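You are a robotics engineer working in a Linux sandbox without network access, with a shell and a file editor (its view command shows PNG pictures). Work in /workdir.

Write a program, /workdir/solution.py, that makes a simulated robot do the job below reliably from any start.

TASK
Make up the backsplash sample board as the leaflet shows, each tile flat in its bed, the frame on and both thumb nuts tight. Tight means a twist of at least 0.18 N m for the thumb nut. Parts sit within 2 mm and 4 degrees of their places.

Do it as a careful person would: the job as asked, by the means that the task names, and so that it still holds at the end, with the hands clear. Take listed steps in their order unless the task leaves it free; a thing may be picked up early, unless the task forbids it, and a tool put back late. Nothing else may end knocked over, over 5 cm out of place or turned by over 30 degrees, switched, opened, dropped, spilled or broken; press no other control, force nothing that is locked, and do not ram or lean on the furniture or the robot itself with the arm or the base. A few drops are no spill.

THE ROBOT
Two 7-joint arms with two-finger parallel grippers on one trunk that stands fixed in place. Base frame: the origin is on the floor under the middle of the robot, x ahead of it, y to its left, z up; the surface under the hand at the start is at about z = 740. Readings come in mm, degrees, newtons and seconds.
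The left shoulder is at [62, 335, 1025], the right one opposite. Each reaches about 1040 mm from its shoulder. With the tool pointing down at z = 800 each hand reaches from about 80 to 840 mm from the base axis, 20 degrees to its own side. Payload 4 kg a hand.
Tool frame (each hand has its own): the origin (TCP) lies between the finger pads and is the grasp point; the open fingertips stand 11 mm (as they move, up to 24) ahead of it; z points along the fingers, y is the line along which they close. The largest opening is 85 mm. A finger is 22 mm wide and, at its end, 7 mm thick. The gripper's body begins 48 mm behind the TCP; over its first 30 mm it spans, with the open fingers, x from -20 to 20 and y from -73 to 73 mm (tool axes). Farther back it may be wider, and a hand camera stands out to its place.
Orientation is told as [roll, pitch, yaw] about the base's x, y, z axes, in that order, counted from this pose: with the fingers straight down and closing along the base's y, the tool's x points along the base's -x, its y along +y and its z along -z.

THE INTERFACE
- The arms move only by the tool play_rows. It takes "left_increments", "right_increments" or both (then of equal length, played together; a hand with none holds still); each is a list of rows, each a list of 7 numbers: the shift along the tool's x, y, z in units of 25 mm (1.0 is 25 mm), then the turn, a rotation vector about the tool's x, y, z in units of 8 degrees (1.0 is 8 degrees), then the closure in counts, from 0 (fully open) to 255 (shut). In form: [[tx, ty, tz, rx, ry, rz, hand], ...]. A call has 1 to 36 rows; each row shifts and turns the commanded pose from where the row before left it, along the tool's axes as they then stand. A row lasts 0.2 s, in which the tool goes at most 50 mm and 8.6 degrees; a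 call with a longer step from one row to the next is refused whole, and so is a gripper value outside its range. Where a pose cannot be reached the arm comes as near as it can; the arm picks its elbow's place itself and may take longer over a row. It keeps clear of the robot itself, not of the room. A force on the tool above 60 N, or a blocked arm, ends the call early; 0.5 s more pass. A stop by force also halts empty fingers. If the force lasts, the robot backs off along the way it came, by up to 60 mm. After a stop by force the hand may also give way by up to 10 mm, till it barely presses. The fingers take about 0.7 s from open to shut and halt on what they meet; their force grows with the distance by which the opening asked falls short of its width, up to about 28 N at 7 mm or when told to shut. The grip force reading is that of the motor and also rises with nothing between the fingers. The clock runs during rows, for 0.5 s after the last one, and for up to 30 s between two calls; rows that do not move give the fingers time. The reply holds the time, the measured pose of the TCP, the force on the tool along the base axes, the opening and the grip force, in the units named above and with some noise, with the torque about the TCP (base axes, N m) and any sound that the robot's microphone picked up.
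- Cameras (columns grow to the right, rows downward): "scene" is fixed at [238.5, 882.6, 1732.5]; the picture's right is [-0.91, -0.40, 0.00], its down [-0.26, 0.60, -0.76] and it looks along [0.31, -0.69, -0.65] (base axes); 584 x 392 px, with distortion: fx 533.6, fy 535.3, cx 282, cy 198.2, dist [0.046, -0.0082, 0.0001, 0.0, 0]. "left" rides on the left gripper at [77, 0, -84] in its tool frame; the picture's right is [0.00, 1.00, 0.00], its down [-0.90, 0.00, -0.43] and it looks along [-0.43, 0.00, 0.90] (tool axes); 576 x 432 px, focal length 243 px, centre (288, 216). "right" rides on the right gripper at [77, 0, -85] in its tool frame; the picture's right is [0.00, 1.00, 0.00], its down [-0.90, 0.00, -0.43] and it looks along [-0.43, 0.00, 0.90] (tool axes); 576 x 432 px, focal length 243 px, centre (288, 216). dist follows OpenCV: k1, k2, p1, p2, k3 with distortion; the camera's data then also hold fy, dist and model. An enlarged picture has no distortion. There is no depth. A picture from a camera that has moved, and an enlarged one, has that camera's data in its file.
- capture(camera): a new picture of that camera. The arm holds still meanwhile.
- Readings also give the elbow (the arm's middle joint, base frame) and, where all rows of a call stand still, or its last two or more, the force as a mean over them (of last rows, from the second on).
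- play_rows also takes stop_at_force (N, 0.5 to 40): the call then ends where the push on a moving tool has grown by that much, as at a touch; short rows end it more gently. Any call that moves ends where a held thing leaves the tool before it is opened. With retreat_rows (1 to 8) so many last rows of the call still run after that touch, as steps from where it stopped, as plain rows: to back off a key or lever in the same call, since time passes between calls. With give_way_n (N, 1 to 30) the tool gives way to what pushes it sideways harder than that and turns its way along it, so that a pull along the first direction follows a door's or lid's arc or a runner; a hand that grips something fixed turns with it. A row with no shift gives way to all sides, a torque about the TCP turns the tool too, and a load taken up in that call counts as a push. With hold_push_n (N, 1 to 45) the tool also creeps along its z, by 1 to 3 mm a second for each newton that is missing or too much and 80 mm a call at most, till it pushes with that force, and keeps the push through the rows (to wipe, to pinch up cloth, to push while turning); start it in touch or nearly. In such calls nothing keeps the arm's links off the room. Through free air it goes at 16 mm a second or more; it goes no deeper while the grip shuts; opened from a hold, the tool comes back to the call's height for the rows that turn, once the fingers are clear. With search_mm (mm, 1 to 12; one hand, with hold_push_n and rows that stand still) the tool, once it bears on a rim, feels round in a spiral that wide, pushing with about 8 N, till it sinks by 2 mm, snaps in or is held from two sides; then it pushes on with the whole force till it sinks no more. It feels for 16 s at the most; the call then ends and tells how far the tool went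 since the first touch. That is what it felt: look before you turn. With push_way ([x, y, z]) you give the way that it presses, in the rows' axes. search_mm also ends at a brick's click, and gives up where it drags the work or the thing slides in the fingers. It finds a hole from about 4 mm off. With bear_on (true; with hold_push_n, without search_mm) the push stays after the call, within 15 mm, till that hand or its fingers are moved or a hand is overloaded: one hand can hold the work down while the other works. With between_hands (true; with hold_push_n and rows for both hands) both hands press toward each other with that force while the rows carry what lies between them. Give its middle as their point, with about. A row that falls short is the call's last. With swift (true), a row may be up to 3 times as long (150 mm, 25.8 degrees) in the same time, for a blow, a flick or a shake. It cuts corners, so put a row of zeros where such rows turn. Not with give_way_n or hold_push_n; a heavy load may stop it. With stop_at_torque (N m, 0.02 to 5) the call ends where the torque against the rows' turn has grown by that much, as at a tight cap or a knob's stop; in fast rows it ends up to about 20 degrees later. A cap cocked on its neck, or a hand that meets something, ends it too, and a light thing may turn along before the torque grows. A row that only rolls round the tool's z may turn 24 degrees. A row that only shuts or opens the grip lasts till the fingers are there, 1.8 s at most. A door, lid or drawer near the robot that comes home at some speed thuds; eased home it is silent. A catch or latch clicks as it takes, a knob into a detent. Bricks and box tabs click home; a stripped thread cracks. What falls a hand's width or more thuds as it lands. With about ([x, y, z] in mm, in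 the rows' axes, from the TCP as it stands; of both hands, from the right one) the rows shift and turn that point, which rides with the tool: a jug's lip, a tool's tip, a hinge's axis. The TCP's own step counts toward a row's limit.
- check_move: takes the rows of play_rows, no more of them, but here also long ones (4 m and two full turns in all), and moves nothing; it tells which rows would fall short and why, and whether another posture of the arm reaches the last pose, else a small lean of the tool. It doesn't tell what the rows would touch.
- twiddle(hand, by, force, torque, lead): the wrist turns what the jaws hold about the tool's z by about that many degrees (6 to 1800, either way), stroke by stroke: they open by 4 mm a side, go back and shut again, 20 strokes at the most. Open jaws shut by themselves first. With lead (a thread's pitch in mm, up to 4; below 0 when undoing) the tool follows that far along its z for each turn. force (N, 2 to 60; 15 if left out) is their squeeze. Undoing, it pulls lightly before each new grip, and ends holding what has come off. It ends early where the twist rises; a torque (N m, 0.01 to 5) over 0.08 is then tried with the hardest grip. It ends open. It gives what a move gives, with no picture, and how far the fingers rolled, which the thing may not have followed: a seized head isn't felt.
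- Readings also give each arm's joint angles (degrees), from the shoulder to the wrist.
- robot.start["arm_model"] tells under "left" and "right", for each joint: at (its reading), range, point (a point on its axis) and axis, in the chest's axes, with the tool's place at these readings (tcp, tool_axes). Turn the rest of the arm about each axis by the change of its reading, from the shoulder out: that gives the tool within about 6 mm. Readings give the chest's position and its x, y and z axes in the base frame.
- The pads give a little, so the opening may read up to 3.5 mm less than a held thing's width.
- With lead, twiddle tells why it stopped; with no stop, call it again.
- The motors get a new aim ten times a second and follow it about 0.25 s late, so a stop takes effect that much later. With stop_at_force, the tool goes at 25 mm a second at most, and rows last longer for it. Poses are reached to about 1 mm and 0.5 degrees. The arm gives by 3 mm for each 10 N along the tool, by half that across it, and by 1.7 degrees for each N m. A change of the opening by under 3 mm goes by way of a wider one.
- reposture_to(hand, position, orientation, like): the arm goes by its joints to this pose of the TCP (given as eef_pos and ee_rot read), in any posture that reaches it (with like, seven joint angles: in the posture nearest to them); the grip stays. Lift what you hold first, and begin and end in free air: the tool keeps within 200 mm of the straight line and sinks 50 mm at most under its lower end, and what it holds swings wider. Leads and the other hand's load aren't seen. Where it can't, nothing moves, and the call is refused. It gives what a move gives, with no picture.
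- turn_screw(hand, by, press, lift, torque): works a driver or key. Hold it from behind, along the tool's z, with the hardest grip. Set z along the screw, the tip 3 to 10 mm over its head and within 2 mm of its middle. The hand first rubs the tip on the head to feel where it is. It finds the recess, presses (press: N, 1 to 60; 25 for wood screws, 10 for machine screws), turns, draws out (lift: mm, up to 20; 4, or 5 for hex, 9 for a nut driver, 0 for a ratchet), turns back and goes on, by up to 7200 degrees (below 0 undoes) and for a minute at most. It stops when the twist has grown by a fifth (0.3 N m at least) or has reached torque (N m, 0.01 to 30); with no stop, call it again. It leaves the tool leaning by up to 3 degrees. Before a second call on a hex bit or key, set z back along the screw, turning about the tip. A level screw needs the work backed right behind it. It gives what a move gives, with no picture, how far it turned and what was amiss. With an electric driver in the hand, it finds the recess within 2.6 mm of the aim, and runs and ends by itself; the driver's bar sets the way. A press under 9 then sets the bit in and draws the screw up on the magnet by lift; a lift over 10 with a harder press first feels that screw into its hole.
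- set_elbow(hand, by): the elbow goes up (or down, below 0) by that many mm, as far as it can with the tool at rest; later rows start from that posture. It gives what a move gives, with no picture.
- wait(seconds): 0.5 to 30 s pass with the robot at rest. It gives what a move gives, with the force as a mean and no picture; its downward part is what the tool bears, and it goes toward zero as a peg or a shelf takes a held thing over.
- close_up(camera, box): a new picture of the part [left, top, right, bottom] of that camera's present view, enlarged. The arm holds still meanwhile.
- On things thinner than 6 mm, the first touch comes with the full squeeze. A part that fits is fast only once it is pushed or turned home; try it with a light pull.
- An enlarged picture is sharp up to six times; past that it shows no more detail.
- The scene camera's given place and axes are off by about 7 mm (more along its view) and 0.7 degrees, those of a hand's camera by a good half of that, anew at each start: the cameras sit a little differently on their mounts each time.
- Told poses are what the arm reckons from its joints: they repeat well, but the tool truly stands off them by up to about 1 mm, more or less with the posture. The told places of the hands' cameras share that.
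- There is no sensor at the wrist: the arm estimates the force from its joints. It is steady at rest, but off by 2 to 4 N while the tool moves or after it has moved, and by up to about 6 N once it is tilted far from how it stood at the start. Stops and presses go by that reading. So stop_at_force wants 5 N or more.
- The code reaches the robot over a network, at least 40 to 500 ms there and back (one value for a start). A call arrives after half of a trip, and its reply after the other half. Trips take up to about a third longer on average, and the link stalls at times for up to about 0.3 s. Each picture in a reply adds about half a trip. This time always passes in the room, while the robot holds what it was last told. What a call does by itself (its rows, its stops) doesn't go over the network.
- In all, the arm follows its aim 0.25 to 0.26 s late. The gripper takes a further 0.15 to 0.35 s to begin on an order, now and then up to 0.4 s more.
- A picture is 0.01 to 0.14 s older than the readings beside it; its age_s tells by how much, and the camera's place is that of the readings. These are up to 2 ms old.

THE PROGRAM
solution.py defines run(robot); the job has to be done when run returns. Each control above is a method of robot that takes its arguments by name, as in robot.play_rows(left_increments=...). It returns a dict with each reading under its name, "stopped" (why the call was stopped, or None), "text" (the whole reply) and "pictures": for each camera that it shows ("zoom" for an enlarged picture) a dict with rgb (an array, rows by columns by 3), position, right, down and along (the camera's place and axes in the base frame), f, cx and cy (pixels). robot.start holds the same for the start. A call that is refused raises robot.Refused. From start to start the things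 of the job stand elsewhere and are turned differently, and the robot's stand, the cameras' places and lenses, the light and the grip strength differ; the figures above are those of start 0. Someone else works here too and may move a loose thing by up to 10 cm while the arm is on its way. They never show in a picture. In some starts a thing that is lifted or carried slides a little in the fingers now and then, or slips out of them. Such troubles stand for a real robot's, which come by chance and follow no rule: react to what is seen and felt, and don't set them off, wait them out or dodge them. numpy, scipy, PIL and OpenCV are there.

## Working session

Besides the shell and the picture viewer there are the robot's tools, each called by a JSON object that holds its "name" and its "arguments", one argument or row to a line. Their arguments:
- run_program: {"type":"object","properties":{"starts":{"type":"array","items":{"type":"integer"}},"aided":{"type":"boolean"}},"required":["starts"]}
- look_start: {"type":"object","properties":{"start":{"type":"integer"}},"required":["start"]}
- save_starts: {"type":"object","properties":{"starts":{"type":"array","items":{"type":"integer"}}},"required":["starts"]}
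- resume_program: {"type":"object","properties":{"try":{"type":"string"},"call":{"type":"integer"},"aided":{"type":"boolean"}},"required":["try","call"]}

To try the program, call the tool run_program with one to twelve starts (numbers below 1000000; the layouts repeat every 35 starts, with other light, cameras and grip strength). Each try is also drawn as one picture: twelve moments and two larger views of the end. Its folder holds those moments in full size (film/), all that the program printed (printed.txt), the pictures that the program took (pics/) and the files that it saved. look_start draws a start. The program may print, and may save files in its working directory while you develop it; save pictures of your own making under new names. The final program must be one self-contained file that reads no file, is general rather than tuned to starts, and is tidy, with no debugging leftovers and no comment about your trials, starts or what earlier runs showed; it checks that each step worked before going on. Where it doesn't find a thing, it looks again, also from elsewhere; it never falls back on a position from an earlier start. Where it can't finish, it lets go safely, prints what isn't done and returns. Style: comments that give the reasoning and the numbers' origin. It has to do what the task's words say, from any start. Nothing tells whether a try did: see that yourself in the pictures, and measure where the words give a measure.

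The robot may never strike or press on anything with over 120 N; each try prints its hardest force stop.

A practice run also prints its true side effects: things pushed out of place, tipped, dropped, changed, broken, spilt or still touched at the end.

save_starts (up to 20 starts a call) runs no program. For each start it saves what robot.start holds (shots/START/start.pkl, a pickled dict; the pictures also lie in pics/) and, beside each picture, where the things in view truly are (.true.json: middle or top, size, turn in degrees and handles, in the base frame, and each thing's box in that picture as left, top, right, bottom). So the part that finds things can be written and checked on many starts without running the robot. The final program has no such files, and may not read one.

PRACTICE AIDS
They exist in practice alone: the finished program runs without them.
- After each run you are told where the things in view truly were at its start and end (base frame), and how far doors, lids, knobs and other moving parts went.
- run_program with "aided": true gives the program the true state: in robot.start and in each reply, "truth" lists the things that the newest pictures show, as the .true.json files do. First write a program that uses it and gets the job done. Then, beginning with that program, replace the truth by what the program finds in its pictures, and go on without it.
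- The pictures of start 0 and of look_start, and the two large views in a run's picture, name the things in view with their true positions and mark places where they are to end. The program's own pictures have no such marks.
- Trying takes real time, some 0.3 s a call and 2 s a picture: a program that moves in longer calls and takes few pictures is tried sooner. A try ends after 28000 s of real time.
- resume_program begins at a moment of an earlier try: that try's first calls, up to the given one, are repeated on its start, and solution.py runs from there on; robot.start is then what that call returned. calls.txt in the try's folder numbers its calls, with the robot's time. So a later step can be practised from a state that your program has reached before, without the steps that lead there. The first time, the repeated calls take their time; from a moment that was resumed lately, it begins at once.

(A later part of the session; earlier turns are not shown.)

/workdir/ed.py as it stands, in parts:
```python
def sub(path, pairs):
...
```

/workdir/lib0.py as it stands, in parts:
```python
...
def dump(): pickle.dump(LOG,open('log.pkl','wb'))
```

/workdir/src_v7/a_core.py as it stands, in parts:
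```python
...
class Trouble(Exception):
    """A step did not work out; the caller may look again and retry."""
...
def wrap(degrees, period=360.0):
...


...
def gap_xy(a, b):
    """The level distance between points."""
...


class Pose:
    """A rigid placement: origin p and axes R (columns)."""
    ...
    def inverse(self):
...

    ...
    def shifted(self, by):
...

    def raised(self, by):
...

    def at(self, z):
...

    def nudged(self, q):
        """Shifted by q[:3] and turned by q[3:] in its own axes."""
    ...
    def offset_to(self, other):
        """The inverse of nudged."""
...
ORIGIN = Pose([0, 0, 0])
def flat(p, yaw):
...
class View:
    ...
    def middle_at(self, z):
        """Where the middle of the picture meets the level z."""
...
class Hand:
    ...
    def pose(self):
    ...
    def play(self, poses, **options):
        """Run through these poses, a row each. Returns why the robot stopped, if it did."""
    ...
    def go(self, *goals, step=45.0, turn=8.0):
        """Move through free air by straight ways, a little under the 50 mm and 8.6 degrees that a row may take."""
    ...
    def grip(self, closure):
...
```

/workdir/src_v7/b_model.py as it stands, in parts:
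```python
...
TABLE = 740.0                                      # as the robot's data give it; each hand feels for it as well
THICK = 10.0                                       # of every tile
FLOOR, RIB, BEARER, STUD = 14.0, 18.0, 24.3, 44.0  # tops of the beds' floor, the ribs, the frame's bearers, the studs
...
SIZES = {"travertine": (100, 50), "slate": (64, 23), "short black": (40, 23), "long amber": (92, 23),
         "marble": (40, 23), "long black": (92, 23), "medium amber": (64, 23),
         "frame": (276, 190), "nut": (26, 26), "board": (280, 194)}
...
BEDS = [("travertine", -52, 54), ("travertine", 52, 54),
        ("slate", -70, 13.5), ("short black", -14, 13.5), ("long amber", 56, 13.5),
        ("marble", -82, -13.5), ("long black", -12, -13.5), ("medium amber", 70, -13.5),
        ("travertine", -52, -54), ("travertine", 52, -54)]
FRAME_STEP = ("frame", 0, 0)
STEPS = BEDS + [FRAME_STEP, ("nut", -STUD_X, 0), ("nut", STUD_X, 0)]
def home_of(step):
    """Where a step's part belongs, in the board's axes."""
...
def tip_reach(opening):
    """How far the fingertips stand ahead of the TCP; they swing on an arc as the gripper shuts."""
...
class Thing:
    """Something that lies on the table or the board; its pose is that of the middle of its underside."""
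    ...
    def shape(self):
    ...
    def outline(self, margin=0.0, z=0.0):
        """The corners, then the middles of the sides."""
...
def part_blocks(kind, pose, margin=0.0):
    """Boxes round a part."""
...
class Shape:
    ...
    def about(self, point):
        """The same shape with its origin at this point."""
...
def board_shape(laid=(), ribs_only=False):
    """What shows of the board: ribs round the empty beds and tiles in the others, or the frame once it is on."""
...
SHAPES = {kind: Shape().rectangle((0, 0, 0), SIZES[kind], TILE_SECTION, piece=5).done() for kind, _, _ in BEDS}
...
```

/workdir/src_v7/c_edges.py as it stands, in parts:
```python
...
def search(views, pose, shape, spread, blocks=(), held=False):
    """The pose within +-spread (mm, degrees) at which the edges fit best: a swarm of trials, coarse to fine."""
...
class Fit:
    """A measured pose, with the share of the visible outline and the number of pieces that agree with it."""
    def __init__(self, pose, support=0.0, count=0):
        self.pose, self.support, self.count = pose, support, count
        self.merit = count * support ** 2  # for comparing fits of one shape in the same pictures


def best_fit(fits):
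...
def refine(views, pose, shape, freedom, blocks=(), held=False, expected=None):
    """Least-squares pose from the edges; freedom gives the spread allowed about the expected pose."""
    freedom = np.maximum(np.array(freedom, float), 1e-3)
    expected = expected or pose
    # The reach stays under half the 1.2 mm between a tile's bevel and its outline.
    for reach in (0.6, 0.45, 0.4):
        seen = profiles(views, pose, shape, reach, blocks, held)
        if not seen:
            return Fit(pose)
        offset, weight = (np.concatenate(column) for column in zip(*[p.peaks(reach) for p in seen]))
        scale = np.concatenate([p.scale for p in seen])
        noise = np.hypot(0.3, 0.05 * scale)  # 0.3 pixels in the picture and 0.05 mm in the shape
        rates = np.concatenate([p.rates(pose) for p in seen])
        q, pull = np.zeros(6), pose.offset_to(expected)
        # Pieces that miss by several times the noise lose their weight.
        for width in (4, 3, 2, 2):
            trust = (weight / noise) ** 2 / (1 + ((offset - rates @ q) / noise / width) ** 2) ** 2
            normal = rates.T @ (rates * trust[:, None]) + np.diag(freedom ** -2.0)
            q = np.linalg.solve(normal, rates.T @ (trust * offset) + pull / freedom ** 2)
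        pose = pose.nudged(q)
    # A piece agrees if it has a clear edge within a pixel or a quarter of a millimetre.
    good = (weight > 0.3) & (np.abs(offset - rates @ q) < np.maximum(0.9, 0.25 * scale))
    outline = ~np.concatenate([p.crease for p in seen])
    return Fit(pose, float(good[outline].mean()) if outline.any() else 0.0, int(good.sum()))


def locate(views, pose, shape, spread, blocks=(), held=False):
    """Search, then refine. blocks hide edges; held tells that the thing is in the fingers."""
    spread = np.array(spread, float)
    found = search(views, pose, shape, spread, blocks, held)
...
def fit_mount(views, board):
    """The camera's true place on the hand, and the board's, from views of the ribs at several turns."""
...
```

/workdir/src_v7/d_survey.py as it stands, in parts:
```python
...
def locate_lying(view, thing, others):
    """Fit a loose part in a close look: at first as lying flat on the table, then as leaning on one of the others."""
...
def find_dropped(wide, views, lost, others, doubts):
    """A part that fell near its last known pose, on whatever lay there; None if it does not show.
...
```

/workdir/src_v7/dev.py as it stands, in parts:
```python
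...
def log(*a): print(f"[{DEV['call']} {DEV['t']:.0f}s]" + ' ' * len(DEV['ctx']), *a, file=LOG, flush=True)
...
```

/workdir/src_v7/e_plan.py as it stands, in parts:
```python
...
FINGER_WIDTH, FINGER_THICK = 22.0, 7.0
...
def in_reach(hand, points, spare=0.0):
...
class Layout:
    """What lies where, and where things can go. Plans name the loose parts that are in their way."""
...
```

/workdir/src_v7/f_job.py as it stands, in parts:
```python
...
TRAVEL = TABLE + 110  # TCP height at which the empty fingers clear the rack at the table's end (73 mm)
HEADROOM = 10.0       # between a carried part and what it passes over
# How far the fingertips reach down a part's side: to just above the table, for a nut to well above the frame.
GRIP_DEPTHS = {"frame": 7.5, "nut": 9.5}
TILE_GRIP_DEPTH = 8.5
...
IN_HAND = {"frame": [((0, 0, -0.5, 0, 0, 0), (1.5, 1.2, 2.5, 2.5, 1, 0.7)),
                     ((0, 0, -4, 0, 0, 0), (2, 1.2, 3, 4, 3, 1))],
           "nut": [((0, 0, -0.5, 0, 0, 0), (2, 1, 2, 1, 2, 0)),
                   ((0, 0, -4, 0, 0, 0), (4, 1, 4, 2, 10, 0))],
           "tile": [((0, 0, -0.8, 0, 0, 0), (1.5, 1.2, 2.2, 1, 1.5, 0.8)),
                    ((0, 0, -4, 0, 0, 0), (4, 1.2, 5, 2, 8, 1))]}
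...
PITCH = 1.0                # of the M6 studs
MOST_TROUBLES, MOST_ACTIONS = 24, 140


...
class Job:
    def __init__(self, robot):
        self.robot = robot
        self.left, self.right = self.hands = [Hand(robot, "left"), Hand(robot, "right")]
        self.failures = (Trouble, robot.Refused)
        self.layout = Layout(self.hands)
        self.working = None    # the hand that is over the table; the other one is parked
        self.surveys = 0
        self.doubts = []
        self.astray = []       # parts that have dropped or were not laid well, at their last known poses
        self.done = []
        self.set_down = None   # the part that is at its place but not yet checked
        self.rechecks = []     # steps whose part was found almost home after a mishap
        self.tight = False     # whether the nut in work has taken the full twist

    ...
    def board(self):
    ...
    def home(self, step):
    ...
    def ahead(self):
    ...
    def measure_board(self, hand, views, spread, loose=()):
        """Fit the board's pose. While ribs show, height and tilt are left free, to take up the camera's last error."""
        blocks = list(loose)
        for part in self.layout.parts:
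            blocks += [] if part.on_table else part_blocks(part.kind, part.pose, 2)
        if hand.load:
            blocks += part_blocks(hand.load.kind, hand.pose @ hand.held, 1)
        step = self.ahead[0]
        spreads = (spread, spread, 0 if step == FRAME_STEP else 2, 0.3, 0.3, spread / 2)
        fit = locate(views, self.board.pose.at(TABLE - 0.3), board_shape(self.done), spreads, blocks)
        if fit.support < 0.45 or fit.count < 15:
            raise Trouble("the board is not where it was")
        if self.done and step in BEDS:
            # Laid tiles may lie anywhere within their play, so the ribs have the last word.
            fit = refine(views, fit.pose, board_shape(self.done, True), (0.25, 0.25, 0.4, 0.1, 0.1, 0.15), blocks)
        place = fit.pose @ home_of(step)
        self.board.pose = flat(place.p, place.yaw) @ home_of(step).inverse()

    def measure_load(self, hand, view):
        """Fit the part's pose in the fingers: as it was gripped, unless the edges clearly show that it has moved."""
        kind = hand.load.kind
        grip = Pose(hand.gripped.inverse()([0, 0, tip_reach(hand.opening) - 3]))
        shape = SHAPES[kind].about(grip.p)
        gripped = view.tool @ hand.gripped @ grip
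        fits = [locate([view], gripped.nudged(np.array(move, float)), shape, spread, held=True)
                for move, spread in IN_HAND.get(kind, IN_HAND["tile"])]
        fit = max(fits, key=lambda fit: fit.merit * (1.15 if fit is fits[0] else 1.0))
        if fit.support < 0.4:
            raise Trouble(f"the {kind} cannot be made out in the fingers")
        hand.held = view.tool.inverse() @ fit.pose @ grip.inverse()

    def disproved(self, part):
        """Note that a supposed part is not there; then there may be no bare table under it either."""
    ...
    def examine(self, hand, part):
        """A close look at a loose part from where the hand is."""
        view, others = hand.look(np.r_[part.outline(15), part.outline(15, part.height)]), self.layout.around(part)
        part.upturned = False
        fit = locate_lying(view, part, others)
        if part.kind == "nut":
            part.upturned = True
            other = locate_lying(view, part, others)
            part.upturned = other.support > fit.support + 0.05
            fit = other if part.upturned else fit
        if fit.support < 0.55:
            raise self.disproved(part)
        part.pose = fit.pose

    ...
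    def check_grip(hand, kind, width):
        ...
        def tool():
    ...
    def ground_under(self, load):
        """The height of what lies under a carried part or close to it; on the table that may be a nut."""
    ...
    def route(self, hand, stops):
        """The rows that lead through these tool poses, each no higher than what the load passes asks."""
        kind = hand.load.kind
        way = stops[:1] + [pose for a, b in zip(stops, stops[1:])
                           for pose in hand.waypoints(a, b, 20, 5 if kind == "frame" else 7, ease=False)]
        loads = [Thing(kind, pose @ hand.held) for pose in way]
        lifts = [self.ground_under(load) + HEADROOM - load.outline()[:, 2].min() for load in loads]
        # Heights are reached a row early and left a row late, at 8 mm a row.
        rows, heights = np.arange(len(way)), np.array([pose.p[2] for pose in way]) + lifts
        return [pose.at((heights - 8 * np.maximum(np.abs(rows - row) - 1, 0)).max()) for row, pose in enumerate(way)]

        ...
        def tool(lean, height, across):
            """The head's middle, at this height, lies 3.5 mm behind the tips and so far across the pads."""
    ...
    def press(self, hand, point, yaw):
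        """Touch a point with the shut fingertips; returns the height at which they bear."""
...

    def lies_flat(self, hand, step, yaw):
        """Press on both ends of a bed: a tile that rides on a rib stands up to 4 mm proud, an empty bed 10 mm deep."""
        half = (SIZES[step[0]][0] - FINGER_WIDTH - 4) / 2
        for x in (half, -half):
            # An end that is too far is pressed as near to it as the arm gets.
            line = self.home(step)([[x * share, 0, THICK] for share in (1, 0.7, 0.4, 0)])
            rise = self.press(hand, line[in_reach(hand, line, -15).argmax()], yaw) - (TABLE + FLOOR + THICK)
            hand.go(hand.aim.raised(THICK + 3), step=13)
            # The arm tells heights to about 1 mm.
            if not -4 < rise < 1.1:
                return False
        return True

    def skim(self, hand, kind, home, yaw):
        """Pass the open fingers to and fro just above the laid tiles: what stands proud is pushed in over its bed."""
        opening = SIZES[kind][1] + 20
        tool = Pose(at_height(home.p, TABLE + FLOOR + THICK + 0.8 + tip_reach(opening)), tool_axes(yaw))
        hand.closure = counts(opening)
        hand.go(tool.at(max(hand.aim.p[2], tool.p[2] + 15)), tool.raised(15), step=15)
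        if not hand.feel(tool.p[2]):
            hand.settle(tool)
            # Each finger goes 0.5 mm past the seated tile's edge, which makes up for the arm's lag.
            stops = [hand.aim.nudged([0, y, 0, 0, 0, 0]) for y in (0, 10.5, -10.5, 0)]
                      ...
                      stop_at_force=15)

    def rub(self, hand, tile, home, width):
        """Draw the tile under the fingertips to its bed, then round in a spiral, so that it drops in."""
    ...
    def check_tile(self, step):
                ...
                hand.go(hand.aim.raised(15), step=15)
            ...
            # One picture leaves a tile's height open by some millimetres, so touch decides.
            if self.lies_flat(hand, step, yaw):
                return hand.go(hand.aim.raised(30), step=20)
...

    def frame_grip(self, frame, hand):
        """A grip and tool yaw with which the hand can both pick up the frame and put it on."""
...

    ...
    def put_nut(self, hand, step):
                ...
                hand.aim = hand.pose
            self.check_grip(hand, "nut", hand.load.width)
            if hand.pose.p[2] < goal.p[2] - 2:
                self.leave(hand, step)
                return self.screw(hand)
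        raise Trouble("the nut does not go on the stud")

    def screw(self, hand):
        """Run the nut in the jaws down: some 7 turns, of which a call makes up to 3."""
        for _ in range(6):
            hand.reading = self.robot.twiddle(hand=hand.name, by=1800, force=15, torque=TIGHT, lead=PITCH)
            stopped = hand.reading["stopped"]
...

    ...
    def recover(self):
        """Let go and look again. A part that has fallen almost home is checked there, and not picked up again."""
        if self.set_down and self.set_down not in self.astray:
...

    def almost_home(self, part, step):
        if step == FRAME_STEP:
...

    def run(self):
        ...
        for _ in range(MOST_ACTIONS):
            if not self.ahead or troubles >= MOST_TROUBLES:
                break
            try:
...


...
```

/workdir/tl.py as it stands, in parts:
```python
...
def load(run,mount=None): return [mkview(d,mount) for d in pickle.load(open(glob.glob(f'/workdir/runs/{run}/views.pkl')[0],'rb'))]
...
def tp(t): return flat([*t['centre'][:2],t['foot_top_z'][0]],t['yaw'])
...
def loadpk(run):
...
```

View /workdir/pics/s.png

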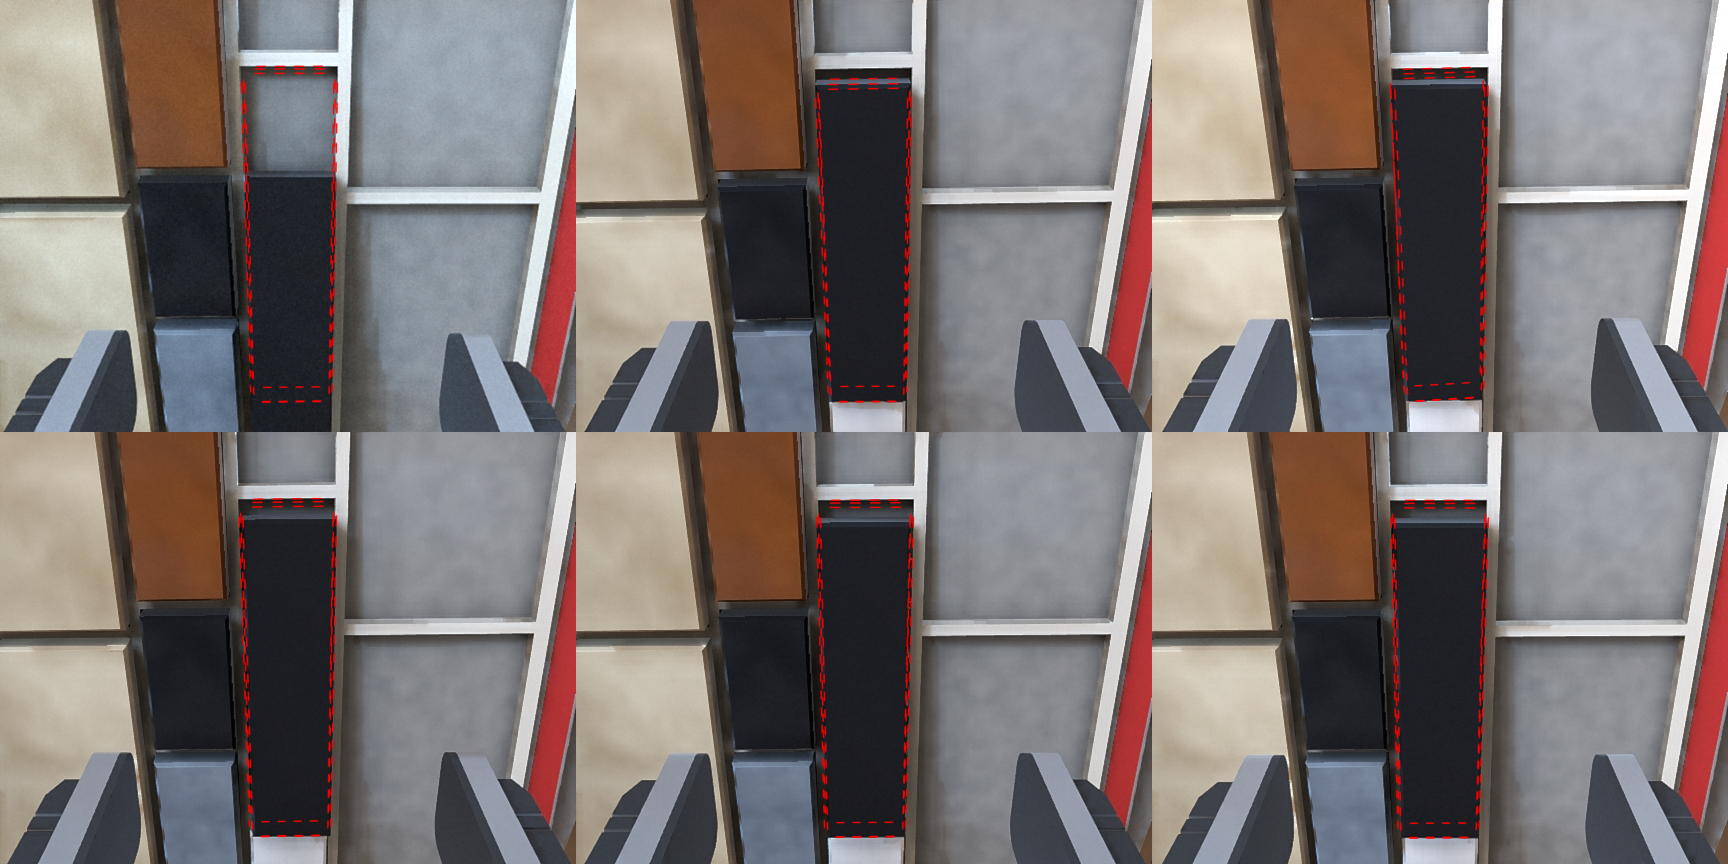

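```bash
cd /workdir; python3 - <<'EOF'
from ed import sub
sub('src/c_edges.py', [
('''    outline = ~np.concatenate([p.crease for p in seen])
    return Fit(pose, float(good[outline].mean()) if outline.any() else 0.0, int(good.sum()))
''','''    outline = ~np.concatenate([p.crease for p in seen])
    ends = np.abs(shape.outs[np.concatenate([p.index for p in seen]), 0]) > 0.7
    shares = [good[outline & group].sum() / max(1, (outline & group).sum()) for group in (ends, ~ends)]
    f = Fit(pose, float(good[outline].mean()) if outline.any() else 0.0, int(good.sum()))
    f.shares = shares; f.ns = [(outline & group).sum() for group in (ends, ~ends)]
    return f
'''),
('''        self.merit = count''','''        self.shares = [0, 0]; self.ns = [0, 0]
        self.merit = count''')])
EOF
cat > t33.py <<'EOF'
# per-axis support of true fits and of fits started off along the length
from tl import *
rng=np.random.default_rng(0); out=[]
def rec(run,v,what,off,f,ref): out.append((run,v.n,what,off,f.support,*f.shares,*f.ns,f.count,*ref.offset_to(f.pose)[:2]))
def kind_of(t):
    n=t['name'];l=t['size'][0]
    if 'trav' in n: return 'travertine'
    for k in('frame','nut','board','slate','marble'):
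        if k in n: return k
    if 'glass' in n: return {40:'short black',64:'medium amber'}.get(l,'long black')
for run in sys.argv[2:]:
    V=loadpk(run)
    for v in V:
        d=v.d; tag=v.tag.split('/')[-1]; done=[tuple(s) for s in d['done']]; prev=V[v.n-1]
        if tag in('pick','slide') and d['truth']:
            ts=[t for t in d['truth'] if kind_of(t) not in(None,'board') and t['foot_top_z'][0]<742 and t['tilt']<2]
            if not ts: continue
            t=min(ts,key=lambda t:gap_xy(t['centre'],v.middle_at(745))); k=kind_of(t); ref=tp(t)
            for off in (0,rng.choice([-1,1])*rng.uniform(16,40)):
                th=Thing(k,ref.nudged([off+rng.normal(0,2),rng.normal(0,2),0,0,0,0]))
                f=locate_lying(v,th,[]); rec(run,v,tag+' '+(k if k in('nut','frame') else 'tile'),off,f,ref)
        elif tag in('lay_tile','put_frame','put_nut') and prev.tag.split('/')[-1]=='pick':
            k=d['load']; G=Pose(*d['gripped']); grip=Pose(G.inverse()([0,0,tip_reach(v.opening)-3])); sh=SHAPES[k].about(grip.p)
            for off in (0,rng.choice([-1,1])*rng.uniform(10,30)):
                g=v.tool@G@grip
                fits=[locate([v],g.nudged([off,0,0,0,0,0]).nudged(np.array(m,float)),sh,sp,held=True) for m,sp in IN_HAND.get(k,IN_HAND['tile'])]
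                f=max(fits,key=lambda f:f.merit*(1.15 if f is fits[0] else 1)); rec(run,v,'load '+(k if k in('nut','frame') else 'tile'),off,f,g)
        elif tag in('lay_tile','put_frame','put_nut','check_tile','check_frame','check_nut','pull_board') and v.f<300 and v.n+1<len(V):
            vs=[v]+([V[v.n+1]] if tag in('lay_tile','check_tile') else [])
            if tag in('lay_tile','check_tile') and rng.random()<.6: continue
            if v.n+len(vs)>=len(V): continue
            ref=Pose(*V[v.n+len(vs)].d['board']); step=[s for s in STEPS if s not in done][0]
            for off in (0,rng.choice([-1,1])*rng.uniform(14,45)):
                B=ref.nudged([off,0,0,0,0,0] if rng.random()<.6 else [0,off,0,0,0,0])
                bl=part_blocks(d['load'],v.tool@Pose(*d['held']),1) if d['load'] else []
                if tag.startswith('check'): bl+=part_blocks(step[0],(B@home_of(step)).raised(5*(step[0]=='nut')),{'frame':3,'nut':6}.get(step[0],2))
                f=locate(vs,B.at(TABLE-.3),board_shape(done),(8,8,0 if step==FRAME_STEP else 2,.3,.3,4),bl); rec(run,v,'board '+tag,off,f,ref)
pickle.dump(out,open(sys.argv[1],'wb'))
EOF
R=($(ls runs | grep -E '^022')); (time OMP_NUM_THREADS=1 python3 t33.py /tmp/a.pk ${R[@]:0:6} 023_start33 023_start36 023_start37 023_start38 023_start39 &  OMP_NUM_THREADS=1 python3 t33.py /tmp/b.pk ${R[@]:6:6} 023_start35 023_start40 023_start41 023_start42 023_start43; wait) 2>&1 | tail -5
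cat > t34.py <<'EOF'
import pickle,numpy as np,collections
D=pickle.load(open('/tmp/a.pk','rb'))+pickle.load(open('/tmp/b.pk','rb'))
G=collections.defaultdict(list)
for r in D:
    if r[0]=='023_start35' and r[1]>92 or r[0]=='023_start33' and r[1]>57: continue
    G[r[2],r[3]!=0].append(r)
for k in sorted(G):
    A=np.array([r[3:] for r in G[k]],float)
    if k[1]: A=A[np.hypot(A[:,-2],A[:,-1])>5]
    s=A[:,1]; g=np.sqrt(A[:,2]*A[:,3]); m=np.minimum(A[:,2],A[:,3])
    q=[0,2,10,50] if not k[1] else [50,90,98,100]
    print(f'{k[0]:18} {"OFF" if k[1] else "   "} n{len(A):4d} all',np.percentile(s,q).round(2),'geo',np.percentile(g,q).round(2),'min',np.percentile(m,q).round(2),'nx',np.percentile(A[:,4],[0,50]),'ny',np.percentile(A[:,5],[0,50]))
EOF
python3 t34.py
```

```text
real	1m30.880s
user	1m26.862s
sys	0m2.645s
board check_frame      n  24 all [0.65 0.67 0.7  0.8 ] geo [0.67 0.68 0.7  0.77] min [0.59 0.59 0.62 0.69] nx [28. 32.] ny [ 80. 104.]
board check_frame  OFF n  24 all [0.54 0.66 0.7  0.73] geo [0.34 0.47 0.49 0.49] min [0.17 0.31 0.41 0.41] nx [26. 32.] ny [ 77. 104.]
board check_nut        n  41 all [0.79 0.83 0.88 0.96] geo [0.79 0.84 0.89 0.96] min [0.73 0.74 0.83 0.93] nx [19. 28.] ny [14. 44.]
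board check_nut    OFF n  40 all [0.63 0.74 0.8  0.85] geo [0.59 0.7  0.82 0.84] min [0.44 0.59 0.71 0.75] nx [10.  28.5] ny [ 4. 42.]
board check_tile       n  92 all [0.61 0.64 0.67 0.76] geo [0.49 0.6  0.65 0.74] min [0.35 0.49 0.58 0.7 ] nx [35. 52.] ny [111.  163.5]
board check_tile   OFF n  90 all [0.5  0.61 0.66 0.67] geo [0.28 0.44 0.48 0.51] min [0.16 0.34 0.46 0.46] nx [24.  60.5] ny [ 89. 172.]
board lay_tile         n  97 all [0.57 0.6  0.63 0.73] geo [0.59 0.6  0.63 0.73] min [0.5  0.53 0.57 0.68] nx [23. 42.] ny [36. 98.]
board lay_tile     OFF n  96 all [0.42 0.58 0.68 0.75] geo [0.28 0.43 0.54 0.65] min [0.19 0.31 0.49 0.57] nx [ 7. 37.] ny [ 13. 103.]
board pull_board       n  30 all [0.76 0.77 0.77 0.86] geo [0.71 0.72 0.75 0.82] min [0.6  0.6  0.64 0.75] nx [19. 65.] ny [ 76. 158.]
board pull_board   OFF n  30 all [0.61 0.75 0.78 0.8 ] geo [0.38 0.55 0.65 0.67] min [0.22 0.46 0.48 0.49] nx [15. 55.] ny [ 50. 140.]
board put_frame        n  20 all [0.55 0.57 0.62 0.67] geo [0.52 0.55 0.64 0.69] min [0.47 0.49 0.53 0.62] nx [27. 39.] ny [86. 92.]
board put_frame    OFF n  20 all [0.4  0.53 0.59 0.63] geo [0.31 0.36 0.39 0.41] min [0.16 0.33 0.38 0.4 ] nx [24. 40.] ny [63.  96.5]
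board put_nut          n  40 all [0.73 0.75 0.82 0.94] geo [0.74 0.75 0.81 0.93] min [0.62 0.62 0.7  0.89] nx [19.  21.5] ny [12.  32.5]
board put_nut      OFF n  40 all [0.61 0.7  0.75 0.8 ] geo [0.51 0.65 0.72 0.72] min [0.31 0.52 0.57 0.57] nx [ 7. 21.] ny [ 3. 30.]
load frame             n  20 all [0.92 0.92 0.93 0.97] geo [0.82 0.84 0.88 0.96] min [0.67 0.71 0.78 0.93] nx [8. 9.] ny [27. 31.]
load frame         OFF n  20 all [0.9 1.  1.  1. ] geo [0.39 0.7  0.78 0.83] min [0.16 0.5  0.64 0.73] nx [0. 6.] ny [26. 31.]
load nut               n  40 all [0.93 0.96 0.96 1.  ] geo [0.92 0.93 0.95 1.  ] min [0.88 0.88 0.9  1.  ] nx [20. 20.] ny [6. 8.]
load nut           OFF n  39 all [0.27 0.4  0.53 0.54] geo [0.26 0.41 0.48 0.51] min [0.2  0.32 0.41 0.43] nx [10. 17.] ny [ 6. 14.]
load tile              n 217 all [0.8  0.83 0.9  1.  ] geo [0.8  0.83 0.91 1.  ] min [0.69 0.76 0.85 1.  ] nx [8. 8.] ny [ 2. 22.]
load tile          OFF n 213 all [0.6  0.77 0.98 1.  ] geo [0.   0.63 0.86 1.  ] min [0.   0.5  0.75 1.  ] nx [2. 7.] ny [ 0. 18.]
pick frame             n  12 all [0.88 0.88 0.92 0.97] geo [0.87 0.88 0.92 0.96] min [0.79 0.8  0.85 0.95] nx [19. 20.] ny [80.  84.5]
pick frame         OFF n  12 all [0.75 0.83 0.85 0.86] geo [0.4  0.69 0.71 0.71] min [0.2  0.5  0.52 0.53] nx [11.  27.5] ny [72.  80.5]
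pick nut               n  32 all [0.72 0.74 0.81 0.92] geo [0.71 0.74 0.81 0.92] min [0.62 0.64 0.75 0.88] nx [20. 20.] ny [16. 16.]
pick nut           OFF n  32 all [0.14 0.23 0.37 0.4 ] geo [0.   0.2  0.25 0.27] min [0.   0.14 0.17 0.19] nx [ 0. 15.] ny [ 0. 13.]
pick tile              n 171 all [0.   0.11 0.77 1.  ] geo [0.   0.   0.79 1.  ] min [0.   0.   0.66 1.  ] nx [0. 8.] ny [ 0. 36.]
pick tile          OFF n 168 all [0.62 0.76 0.8  0.83] geo [0.   0.   0.46 0.47] min [0.   0.   0.25 0.25] nx [0. 4.] ny [ 0. 28.]
slide frame            n   2 all [0.88 0.88 0.88 0.89] geo [0.89 0.89 0.89 0.9 ] min [0.84 0.84 0.85 0.87] nx [34. 34.] ny [63. 63.]
slide frame        OFF n   2 all [0.71 0.71 0.72 0.72] geo [0.67 0.67 0.67 0.67] min [0.54 0.56 0.56 0.56] nx [34. 34.] ny [47. 47.]
slide nut              n   4 all [0.86 0.86 0.88 0.94] geo [0.87 0.87 0.88 0.95] min [0.75 0.76 0.8  0.92] nx [20. 20.] ny [16. 16.]
slide nut          OFF n   4 all [0.11 0.14 0.15 0.15] geo [0.   0.09 0.13 0.13] min [0.   0.06 0.09 0.09] nx [13.  14.5] ny [11. 14.]
slide tile             n  61 all [0.75 0.8  0.91 1.  ] geo [0.71 0.72 0.87 1.  ] min [0.5  0.53 0.76 1.  ] nx [ 8. 18.] ny [14. 38.]
slide tile         OFF n  59 all [0.6  0.68 0.72 0.79] geo [0.   0.04 0.38 0.58] min [0.   0.01 0.24 0.33] nx [4. 9.] ny [ 3. 36.]
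```

```bash
cd /workdir; cp src_v7/c_edges.py src/c_edges.py; cat > /tmp/e8.py <<'EOF'
import sys; sys.path.insert(0,'/workdir')
from ed import sub
sub('/workdir/src/c_edges.py', [
('''    outline = ~np.concatenate([p.crease for p in seen])
    return Fit(pose, float(good[outline].mean()) if outline.any() else 0.0, int(good.sum()))
''','''    outline = ~np.concatenate([p.crease for p in seen])
    # The long sides would agree with a pose that is off along them, so the ends count as much, however short.
    ends = np.abs(shape.outs[np.concatenate([p.index for p in seen]), 0]) > 0.7
    shares = [good[group].mean() if group.any() else 0.0 for group in (outline & ends, outline & ~ends)]
    return Fit(pose, float(np.sqrt(np.prod(shares))), int(good.sum()))
''')])
sub('/workdir/src/f_job.py', [
('''HEADROOM = 10.0       # between a carried part and what it passes over
''','''HEADROOM = 10.0       # between a carried part and what it passes over
FRAME_DROOP = 20.0    # more for the frame: if it slides and tips by 5 degrees in the fingers, its far bar sinks so much
'''),
('''MOST_TROUBLES, MOST_ACTIONS = 24, 140
''','''PROUD, MISSED = 1.1, -4.0  # a tile's top felt above or below its seated height; the arm tells heights to about 1 mm
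MOST_TROUBLES, MOST_ACTIONS, MOST_SECONDS = 24, 140, 3000  # about twice what the job takes
'''),
('''        self.rechecks = []     # steps whose part was found almost home after a mishap
''','''        self.rechecks = 0      # how many times running the part in work was found almost home after a mishap
'''),
(('''        step = self.ahead[0]
        spreads = (spread''','''    def measure_load'''),
'''        step, shape, start = self.ahead[0], board_shape(self.done), self.board.pose.at(TABLE - 0.3)
        spreads = (spread, spread, 0 if step == FRAME_STEP else 2, 0.3, 0.3, spread / 2)
        fit = locate(views, start, shape, spreads, blocks)
        # Among so many parallel edges some agree with a wrong pose, so a fit from farther afield is tried against it.
        rival = locate(views, search(views[:1], start, shape, (50, 50, 0, 0, 0, 6), blocks), shape, spreads, blocks)
        fit = rival if rival.merit > 1.3 * fit.merit else fit
        if fit.support < 0.45 or fit.count < 15:
            raise Trouble("the board is not where it was")
        if self.done and step in BEDS:
            # Laid tiles may lie anywhere within their play, so the ribs have the last word.
            fit = refine(views, fit.pose, board_shape(self.done, True), (0.25, 0.25, 0.4, 0.1, 0.1, 0.15), blocks)
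        place = fit.pose @ home_of(step)
        self.board.pose = flat(place.p, place.yaw) @ home_of(step).inverse()
        if gap_xy(self.board.pose.p, start.p) > 15:
            raise Trouble("the board has moved")

'''),
('''        if fit.support < 0.4:
            raise Trouble(f"the {kind} cannot be made out''','''        if fit.support < 0.55:
            raise Trouble(f"the {kind} cannot be made out'''),
('''        if fit.support < 0.55:
            raise self.disproved(part)''','''        if fit.support < 0.6:
            raise self.disproved(part)'''),
('''        lifts = [self.ground_under(load) + HEADROOM - load.outline()[:, 2].min() for load in loads]
''','''        room = HEADROOM + FRAME_DROOP * (kind == "frame")
        lifts = [self.ground_under(load) + room - load.outline()[:, 2].min() for load in loads]
'''),
(('''    def lies_flat(''','''    def skim('''),
'''    def feel_ends(self, hand, step, yaw):
        """Press on both ends of a bed; returns how far above a seated tile's top the fingers bear at +x and at -x."""
        half, rises = (SIZES[step[0]][0] - FINGER_WIDTH - 4) / 2, []
        for x in (half, -half):
            # An end that is too far is pressed as near to it as the arm gets.
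            line = self.home(step)([[x * share, 0, THICK] for share in (1, 0.7, 0.4, 0)])
            rises.append(self.press(hand, line[in_reach(hand, line, -15).argmax()], yaw) - (TABLE + FLOOR + THICK))
            hand.go(hand.aim.raised(THICK + 3), step=13)
        return rises

'''),
(('''            if self.lies_flat(hand, step, yaw):''','''    def frame_grip('''),
'''            rises, home = self.feel_ends(hand, step, yaw), self.home(step)
            if MISSED < min(rises) and max(rises) < PROUD:
                return hand.go(hand.aim.raised(30), step=20)
            if max(rises) <= MISSED:
                raise Trouble(f"the {kind}'s bed is empty")
            # A tile that has one end down lies off towards the other; by a finger's width if the finger missed it.
            downhill = home.R[:, 0] * np.sign(rises[1] - rises[0]) * (min(rises) < PROUD)
            if min(rises) <= MISSED:
                lying = home.shifted(-(FINGER_WIDTH + 2) * downhill)
            elif attempt % 2 == 0:
                self.skim(hand, kind, home, yaw)
                continue
            else:
                starts = (lying, home.raised(2), home.raised(2).shifted(-7 * downhill))
                fit = best_fit(locate(views[1:], start, SHAPES[kind], (6, 6, 5, 12, 7, 7)) for start in starts)
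                if fit.support < 0.55:
                    raise Trouble(f"the {kind} is not at its bed")
                lying = fit.pose
            self.set_down.pose = lying
            if self.press(hand, lying([0, 0, THICK]), yaw + wrap(lying.yaw - yaw, 180)) < home.p[2] + THICK + MISSED:
                raise Trouble(f"the {kind} is not at its bed")
            # The arm lags 1 to 2 mm behind its aim against the friction, so the spiral is wider than the play.
            # Downhill it goes twice that much too far, since the rib there stops the tile at its place.
            self.rub(hand, lying, home.shifted(4 * downhill), 2.3 + 0.25 * attempt)
            self.set_down.pose = lying = home
        raise Trouble(f"the {kind} does not go down in its bed")

'''),
('''            self.check_grip(hand, "nut", hand.load.width)
            if hand.pose.p[2] < goal.p[2] - 2:
''','''            self.check_grip(hand, "nut", hand.load.width)
            if hand.pose.p[2] < goal.p[2] - tip + 2:
                raise Trouble("the nut has come down beside the stud")
            if hand.pose.p[2] < goal.p[2] - 2:
'''),
('''        for _ in range(6):
            hand.reading = self.robot.twiddle''','''        for _ in range(5):
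            hand.reading = self.robot.twiddle'''),
('''            self.set_down = None
            return
''','''            self.set_down, self.rechecks = None, 0
            return
'''),
('''        """Let go and look again. A part that has fallen almost home is checked there, and not picked up again."""''',
'''        """Let go and look again. A part that lies almost home is checked there; every third time it is picked up."""'''),
(('''        step = self.ahead[0]
        for part in self.layout.parts:
            if part.kind == step[0] and self.rechecks''','''    def almost_home'''),
'''        step = self.ahead[0]
        near = [part for part in self.layout.parts if part.kind == step[0] and self.almost_home(part, step)]
        self.rechecks = (self.rechecks + 1) % 3 if near else 0
        if self.rechecks:
            self.set_down = near[0]

'''),
('''            if not self.ahead or troubles >= MOST_TROUBLES:
''','''            seconds = max(hand.reading["time"] for hand in self.hands) - self.robot.start["time"]
            if not self.ahead or troubles >= MOST_TROUBLES or seconds > MOST_SECONDS:
'''),
])
EOF
python3 /tmp/e8.py; awk 'length>120 {print FILENAME": "FNR": "length": "$0}' src/[a-f]_*.py; ./build.sh /tmp/x.py
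grep -h "load v" runs/0{19,20,22}_*/log.txt | awk '{s=$(NF-1); if (substr(s,2)+0<0.8) print}' | cut -c1-120 | head -20
echo; grep -h -A3 "settled" runs/02[023]_*/log.txt | grep -B1 -A1 "feel" | grep -B1 "> screw" | grep feel | awk '{print $NF}' | sort -n | uniq -c | tr '\n' ';'
python3 -c "
import pickle;d=pickle.load(open('/workdir/shots/'+__import__('os').listdir('/workdir/shots')[0]+'/start.pkl','rb'));print(d['time'])"
```

```text
[186 382s]  load v31 travertine [-0.19  0.16 -0.91 -0.34  0.13  0.08] s0.77 n55
[955 1834s]  load v192 nut [-6.09  0.1  -0.02 -0.31 23.11 -0.04] s0.73 n19
[983 1879s]  load v196 nut [0.18 0.25 3.2  0.21 3.84 0.  ] s0.72 n26

      1 -1.1;      1 -0.9;      1 -0.7;      1 -0.2;      2 0.3;      1 0.4;      2 0.5;      1 0.8;      2 0.9;      1 1.1;      1 1.6;      1 6.3;      1 6.6;      1 6.9;      3 7.1;      2 7.2;      2 7.3;      1 7.4;      4 7.5;      3 7.6;      7 7.7;      1 7.8;      2 7.9;      4 8.0;      4 8.1;      2 8.2;      1 8.3;      5 8.4;      4 8.5;      4 8.6;      3 8.7;      2 8.8;      2 9.0;      2 9.1;0.0
```

```bash
cd /workdir; cat > t35.py <<'EOF'
# measure_board as a whole, from the true pose and from poses that are off
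from tl import *
rng=np.random.default_rng(1); out=[]
class H: pass
for run in sys.argv[2:]:
    V=loadpk(run)
    for v in V:
        d=v.d; tag=v.tag.split('/')[-1]; done=[tuple(s) for s in d['done']]; prev=V[v.n-1]
        if prev.tag.split('/')[-1]=='pick': continue
        if tag in('lay_tile','put_frame','put_nut','check_tile','check_frame','check_nut','pull_board') and v.f<300 and v.n+2<len(V):
            vs=[v]+([V[v.n+1]] if tag in('lay_tile','check_tile') else [])
            if tag in('lay_tile','check_tile') and rng.random()<.5: continue
            ref=Pose(*V[v.n+len(vs)].d['board']); step=[s for s in STEPS if s not in done][0]
            for off in (0,rng.choice([-1,1])*rng.uniform(18,50)):
                B=ref.nudged(([off,0,0,0,0,0] if rng.random()<.6 else [0,off,0,0,0,0])+rng.normal(0,1,6)*[1.5,1.5,0,0,0,1])
                j=Job.__new__(Job); j.layout=Layout([]); j.layout.board=Thing('board',B); j.done=done
                h=H(); h.load=d['load'] and Thing(d['load'],ORIGIN); h.pose=v.tool; h.held=d['held'] and Pose(*d['held'])
                bl=part_blocks(step[0],(B@home_of(step)).raised(5*(step[0]=='nut')),{'frame':3,'nut':6}.get(step[0],2)) if tag.startswith('check') else []
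                t0=time.time()
                try: j.measure_board(h,vs,8,bl); r='ok'
                except Trouble as t: r=str(t)
                e=gap_xy(j.home(step).p,(ref@home_of(step)).p)
                out.append((run,v.n,tag,off!=0,r,e,time.time()-t0))
pickle.dump(out,open(sys.argv[1],'wb'))
EOF
R=($(ls runs | grep -E '^022')); (time OMP_NUM_THREADS=1 python3 t35.py /tmp/a.pk ${R[@]:0:6} 023_start36 023_start37 023_start38 023_start39 &  OMP_NUM_THREADS=1 python3 t35.py /tmp/b.pk ${R[@]:6:6} 023_start40 023_start41 023_start42 023_start43; wait) 2>&1 | tail -5
python3 - <<'EOF'
import pickle,numpy as np,collections
D=pickle.load(open('/tmp/a.pk','rb'))+pickle.load(open('/tmp/b.pk','rb'))
C=collections.Counter((r[3],r[2],r[4],'true' if r[5]<1.5 else 'near' if r[5]<5 else 'WRONG') for r in D)
for k in sorted(C): print(k,C[k])
print(np.mean([r[6] for r in D]))
for r in D:
    if (not r[3] and (r[4]!='ok' or r[5]>1.5)) or (r[3] and r[4]=='ok'): print(r)
EOF
```

```text
real	1m15.059s
user	1m12.368s
sys	0m1.646s
(False, 'check_frame', 'ok', 'true') 24
(False, 'check_nut', 'ok', 'true') 21
(False, 'check_tile', 'ok', 'true') 93
(False, 'lay_tile', 'ok', 'true') 89
(False, 'pull_board', 'ok', 'near') 1
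(False, 'pull_board', 'ok', 'true') 16
(False, 'put_frame', 'ok', 'true') 20
(False, 'put_nut', 'ok', 'near') 2
(False, 'put_nut', 'ok', 'true') 38
(np.True_, 'check_frame', 'the board has moved', 'near') 4
(np.True_, 'check_frame', 'the board has moved', 'true') 16
(np.True_, 'check_frame', 'the board is not where it was', 'WRONG') 4
(np.True_, 'check_nut', 'ok', 'WRONG') 6
(np.True_, 'check_nut', 'the board has moved', 'true') 15
(np.True_, 'check_tile', 'ok', 'WRONG') 1
(np.True_, 'check_tile', 'the board has moved', 'true') 89
(np.True_, 'check_tile', 'the board is not where it was', 'WRONG') 3
(np.True_, 'lay_tile', 'the board has moved', 'true') 73
(np.True_, 'lay_tile', 'the board is not where it was', 'WRONG') 16
(np.True_, 'pull_board', 'ok', 'WRONG') 1
(np.True_, 'pull_board', 'the board has moved', 'WRONG') 1
(np.True_, 'pull_board', 'the board has moved', 'true') 15
(np.True_, 'put_frame', 'the board has moved', 'WRONG') 3
(np.True_, 'put_frame', 'the board has moved', 'true') 17
(np.True_, 'put_nut', 'ok', 'WRONG') 9
(np.True_, 'put_nut', 'the board has moved', 'WRONG') 4
(np.True_, 'put_nut', 'the board has moved', 'true') 27
0.22322867261736015
('022_start13', 69, 'check_tile', np.True_, 'ok', np.float64(26.963126716360136), 0.3555314540863037)
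('022_start16', 88, 'check_nut', np.True_, 'ok', np.float64(20.972524982891397), 0.1098935604095459)
('022_start17', 95, 'put_nut', np.True_, 'ok', np.float64(42.45456728442944), 0.13266324996948242)
('022_start18', 117, 'check_nut', np.True_, 'ok', np.float64(43.2981333885122), 0.15455198287963867)
('022_start18', 121, 'put_nut', False, 'ok', np.float64(1.6260959644229063), 0.09988212585449219)
('023_start36', 92, 'put_nut', np.True_, 'ok', np.float64(22.93630731295542), 0.10463261604309082)
('023_start37', 101, 'put_nut', np.True_, 'ok', np.float64(40.03968705751573), 0.10407376289367676)
('023_start37', 107, 'put_nut', False, 'ok', np.float64(1.8624843988415092), 0.11303544044494629)
('023_start37', 107, 'put_nut', np.True_, 'ok', np.float64(42.53040212242528), 0.11336112022399902)
('023_start38', 98, 'put_nut', np.True_, 'ok', np.float64(41.07298729168479), 0.12358641624450684)
('023_start38', 99, 'check_nut', np.True_, 'ok', np.float64(41.136418491053306), 0.11308741569519043)
('023_start39', 103, 'put_nut', np.True_, 'ok', np.float64(42.7598600771462), 0.10777449607849121)
('022_start24', 92, 'check_nut', np.True_, 'ok', np.float64(43.058727378237414), 0.11938118934631348)
('022_start24', 97, 'put_nut', np.True_, 'ok', np.float64(41.413706841981806), 0.08252406120300293)
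('022_start25', 112, 'put_nut', np.True_, 'ok', np.float64(43.08372630153876), 0.08130860328674316)
('022_start28', 104, 'check_nut', np.True_, 'ok', np.float64(40.36742992196387), 0.11101508140563965)
('022_start30', 106, 'put_nut', np.True_, 'ok', np.float64(42.69498862091564), 0.11551022529602051)
('023_start40', 117, 'pull_board', False, 'ok', np.float64(4.3419492895374985), 0.11812686920166016)
('023_start41', 108, 'pull_board', np.True_, 'ok', np.float64(40.88238238955672), 0.14066433906555176)
('023_start41', 118, 'check_nut', np.True_, 'ok', np.float64(45.21946577984423), 0.13263320922851562)
```

```bash
cd /workdir; cat > t36.py <<'EOF'
# seeks and calibrations of saved runs, replayed
from tl import *
import re
for run in sys.argv[1:]:
    L=[l for l in open(f'runs/{run}/log.txt') if ' seek ' in l]
    V=loadpk(run)
    for h in ('left','right'):
        vs=[v for v in V if v.tag.endswith('calibrate') and v.d['hand']==h][:3]
        if len(vs)==3:
            M=[v.tool.inverse()@v.camera for v in V[11:] if v.d['hand']==h]
            try: m,b=fit_mount(vs,Pose(*vs[0].d['board'])); e=np.abs(m.offset_to(M[0])).max()
            except Trouble as t: e=99
            if e>.4: print(run,'mount',h,e)
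    S3=[v for v in V if v.tag.endswith('seek')]
    for k,l in enumerate(L[:4]):
        m=re.search(r'seek ([a-z ]+)@\[(-?\d+), (-?\d+), (-?\d+)\]/(-?\d+) -> (.*)',l); vs=S3[3*k:3*k+3]
        lost=Thing(m[1],flat([float(m[i]) for i in(2,3,4)],float(m[5]))); d=vs[0].d; B=Pose(*d['board'])
        r=find_dropped(vs[2],vs[:2],lost,[Thing(s[0],B@home_of(tuple(s))) for s in d['done']],[])
        print(run,m[1],'|',r and f'{r.pose.p.round(1).tolist()} y{r.pose.yaw:.0f} t{r.pose.tilt:.0f}','| old',m[6][:120])
EOF
R=($(ls runs | grep -E '^02[023]')); N=${#R[@]}; (time OMP_NUM_THREADS=1 python3 t36.py ${R[@]:0:18} > /tmp/o1 2>&1 &  OMP_NUM_THREADS=1 python3 t36.py ${R[@]:18} > /tmp/o2 2>&1; wait) 2>&1 | grep real; cat /tmp/o1 /tmp/o2 | cut -c1-200
```

```text
real	2m4.193s
020_start13 travertine | [684.0, -131.4, 756.1] y99 t7 | old [684.0, -131.4, 756.1] y99.4 t6.6 [([682.0, -131.0, 762.0], -80.0, 7)]
020_start13 travertine | [684.2, -131.5, 755.9] y99 t8 | old [684.2, -131.5, 755.9] y99.4 t8.1 [([682.0, -131.0, 762.0], -80.0, 7)]
020_start13 travertine | [653.2, 31.6, 754.4] y91 t5 | old [653.2, 31.6, 754.4] y90.9 t5.5 [([653.0, 33.0, 759.0], -89.0, 0)]
020_start13 travertine | [655.6, 29.5, 766.3] y90 t8 | old [653.7, 32.1, 750.6] y90.6 t5.4 [([654.0, 33.0, 759.0], -89.0, 0)]
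020_start14 nut | [698.5, 459.5, 743.8] y0 t0 | old [698.5, 459.5, 743.8] y0.0 t0.0 [([698.0, 460.0, 747.0], 165.0, 0)]
020_start14 nut | [698.3, 459.3, 741.9] y0 t0 | old [698.3, 459.3, 741.9] y0.0 t0.0 [([698.0, 460.0, 747.0], 146.0, 0)]
020_start14 nut | [695.8, 460.8, 743.9] y0 t0 | old [695.7, 460.8, 743.5] y0.0 t0.0 [([696.0, 461.0, 747.0], 165.0, 0)]
020_start14 nut | [694.5, 460.4, 742.3] y0 t0 | old [694.5, 460.4, 742.3] y0.0 t0.0 [([694.0, 461.0, 747.0], 147.0, 0)]
020_start4 slate | [596.7, -325.4, 752.8] y100 t4 | old [596.7, -325.4, 752.8] y99.9 t4.1 [([597.0, -328.0, 745.0], -80.0, 180)]
020_start7 medium amber | [552.9, -243.8, 749.4] y83 t8 | old [537.4, -316.8, 760.8] y62.3 t15.1 [([550.0, -243.0, 745.0], 84.0, 0)]
020_start8 marble | [555.7, -218.2, 738.6] y107 t4 | old [555.7, -218.2, 738.6] y107.1 t4.0 [([555.0, -218.0, 745.0], -73.0, 0)]
020_start8 marble | [607.6, -193.1, 747.6] y104 t12 | old [607.6, -193.1, 747.6] y104.4 t11.9 [([607.0, -191.0, 745.0], -74.0, 0)]
022_start13 travertine | [653.8, -72.8, 760.0] y70 t4 | old [653.8, -72.8, 760.0] y70.0 t3.7 [([652.0, -72.0, 766.0], 70.0, 3)]
022_start18 long amber | [542.3, -281.0, 761.0] y111 t3 | old [543.6, -285.7, 757.9] y110.6 t4.4 [([542.0, -288.0, 745.0], -68.0, 0), ([600.0, -272.0, 745.0], -92.0, 0)]
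022_start18 nut | [581.1, 235.2, 743.3] y0 t0 | old [581.1, 235.2, 743.3] y0.0 t0.0 [([581.0, 237.0, 747.0], 166.0, 0)]
022_start23 slate | [624.7, -42.8, 763.7] y61 t1 | old [624.7, -42.8, 763.7] y61.4 t0.7 [([625.0, -43.0, 769.0], -118.0, 0)]
022_start25 travertine | [530.2, 160.3, 739.6] y98 t5 | old [530.2, 160.3, 739.6] y97.5 t5.0 [([531.0, 161.0, 745.0], -82.0, 0)]
022_start28 long amber | [506.6, -179.3, 738.2] y87 t2 | old [506.6, -179.3, 738.2] y87.3 t2.4 [([506.0, -179.0, 745.0], 88.0, 0)]
022_start32 travertine | [715.6, 183.0, 757.4] y75 t1 | old [715.6, 183.0, 757.4] y74.7 t0.5 [([715.0, 184.0, 763.0], -105.0, 0)]
022_start32 long amber | [560.1, -92.8, 737.9] y91 t4 | old [560.1, -92.8, 737.9] y91.4 t3.8 [([559.0, -94.0, 745.0], -89.0, 0)]
022_start32 medium amber | [523.8, 37.9, 752.4] y82 t16 | old [523.8, 37.9, 752.4] y81.6 t16.1 [([520.0, 38.0, 745.0], -98.0, 0)]
023_start33 long black | [585.5, 96.3, 759.4] y97 t11 | old [587.8, 96.9, 758.7] y96.7 t17.0 []
023_start33 long black | [591.5, 68.0, 761.5] y96 t5 | old [591.5, 68.0, 761.5] y96.2 t4.6 []
023_start33 long black | [589.6, 69.5, 752.5] y97 t10 | old [589.6, 69.5, 752.5] y96.5 t10.1 []
023_start33 long black | [591.7, 69.6, 755.9] y97 t3 | old [591.7, 69.6, 755.9] y97.2 t3.5 []
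023_start35 slate | [704.3, -479.3, 759.8] y4 t3 | old [706.5, -480.7, 758.4] y2.8 t15.5 []
023_start35 nut | [629.9, 36.7, 778.1] y-0 t0 | old [629.9, 36.7, 778.1] y-0.0 t0.0 []
023_start35 nut | [635.2, 33.0, 778.8] y0 t0 | old [635.2, 33.0, 778.8] y0.0 t0.0 []
023_start35 nut | [633.7, 31.9, 778.4] y-0 t0 | old [633.7, 31.9, 778.4] y-0.0 t0.0 []
023_start37 nut | [666.8, 189.1, 739.7] y-0 t0 | old [666.8, 189.1, 739.7] y-0.0 t0.0 []
023_start39 nut | [651.1, 423.0, 743.3] y-0 t0 | old [651.1, 423.0, 743.3] y-0.0 t0.0 []
023_start39 nut | [643.1, 295.7, 745.2] y0 t0 | old [643.1, 295.7, 745.2] y0.0 t0.0 []
023_start40 short black | [605.4, -4.4, 751.6] y4 t5 | old [605.4, -4.4, 751.6] y3.6 t5.5 []
023_start41 travertine | [842.2, -479.9, 752.9] y48 t3 | old [842.2, -479.9, 752.9] y47.8 t3.5 []
023_start41 travertine | None | old None []
```

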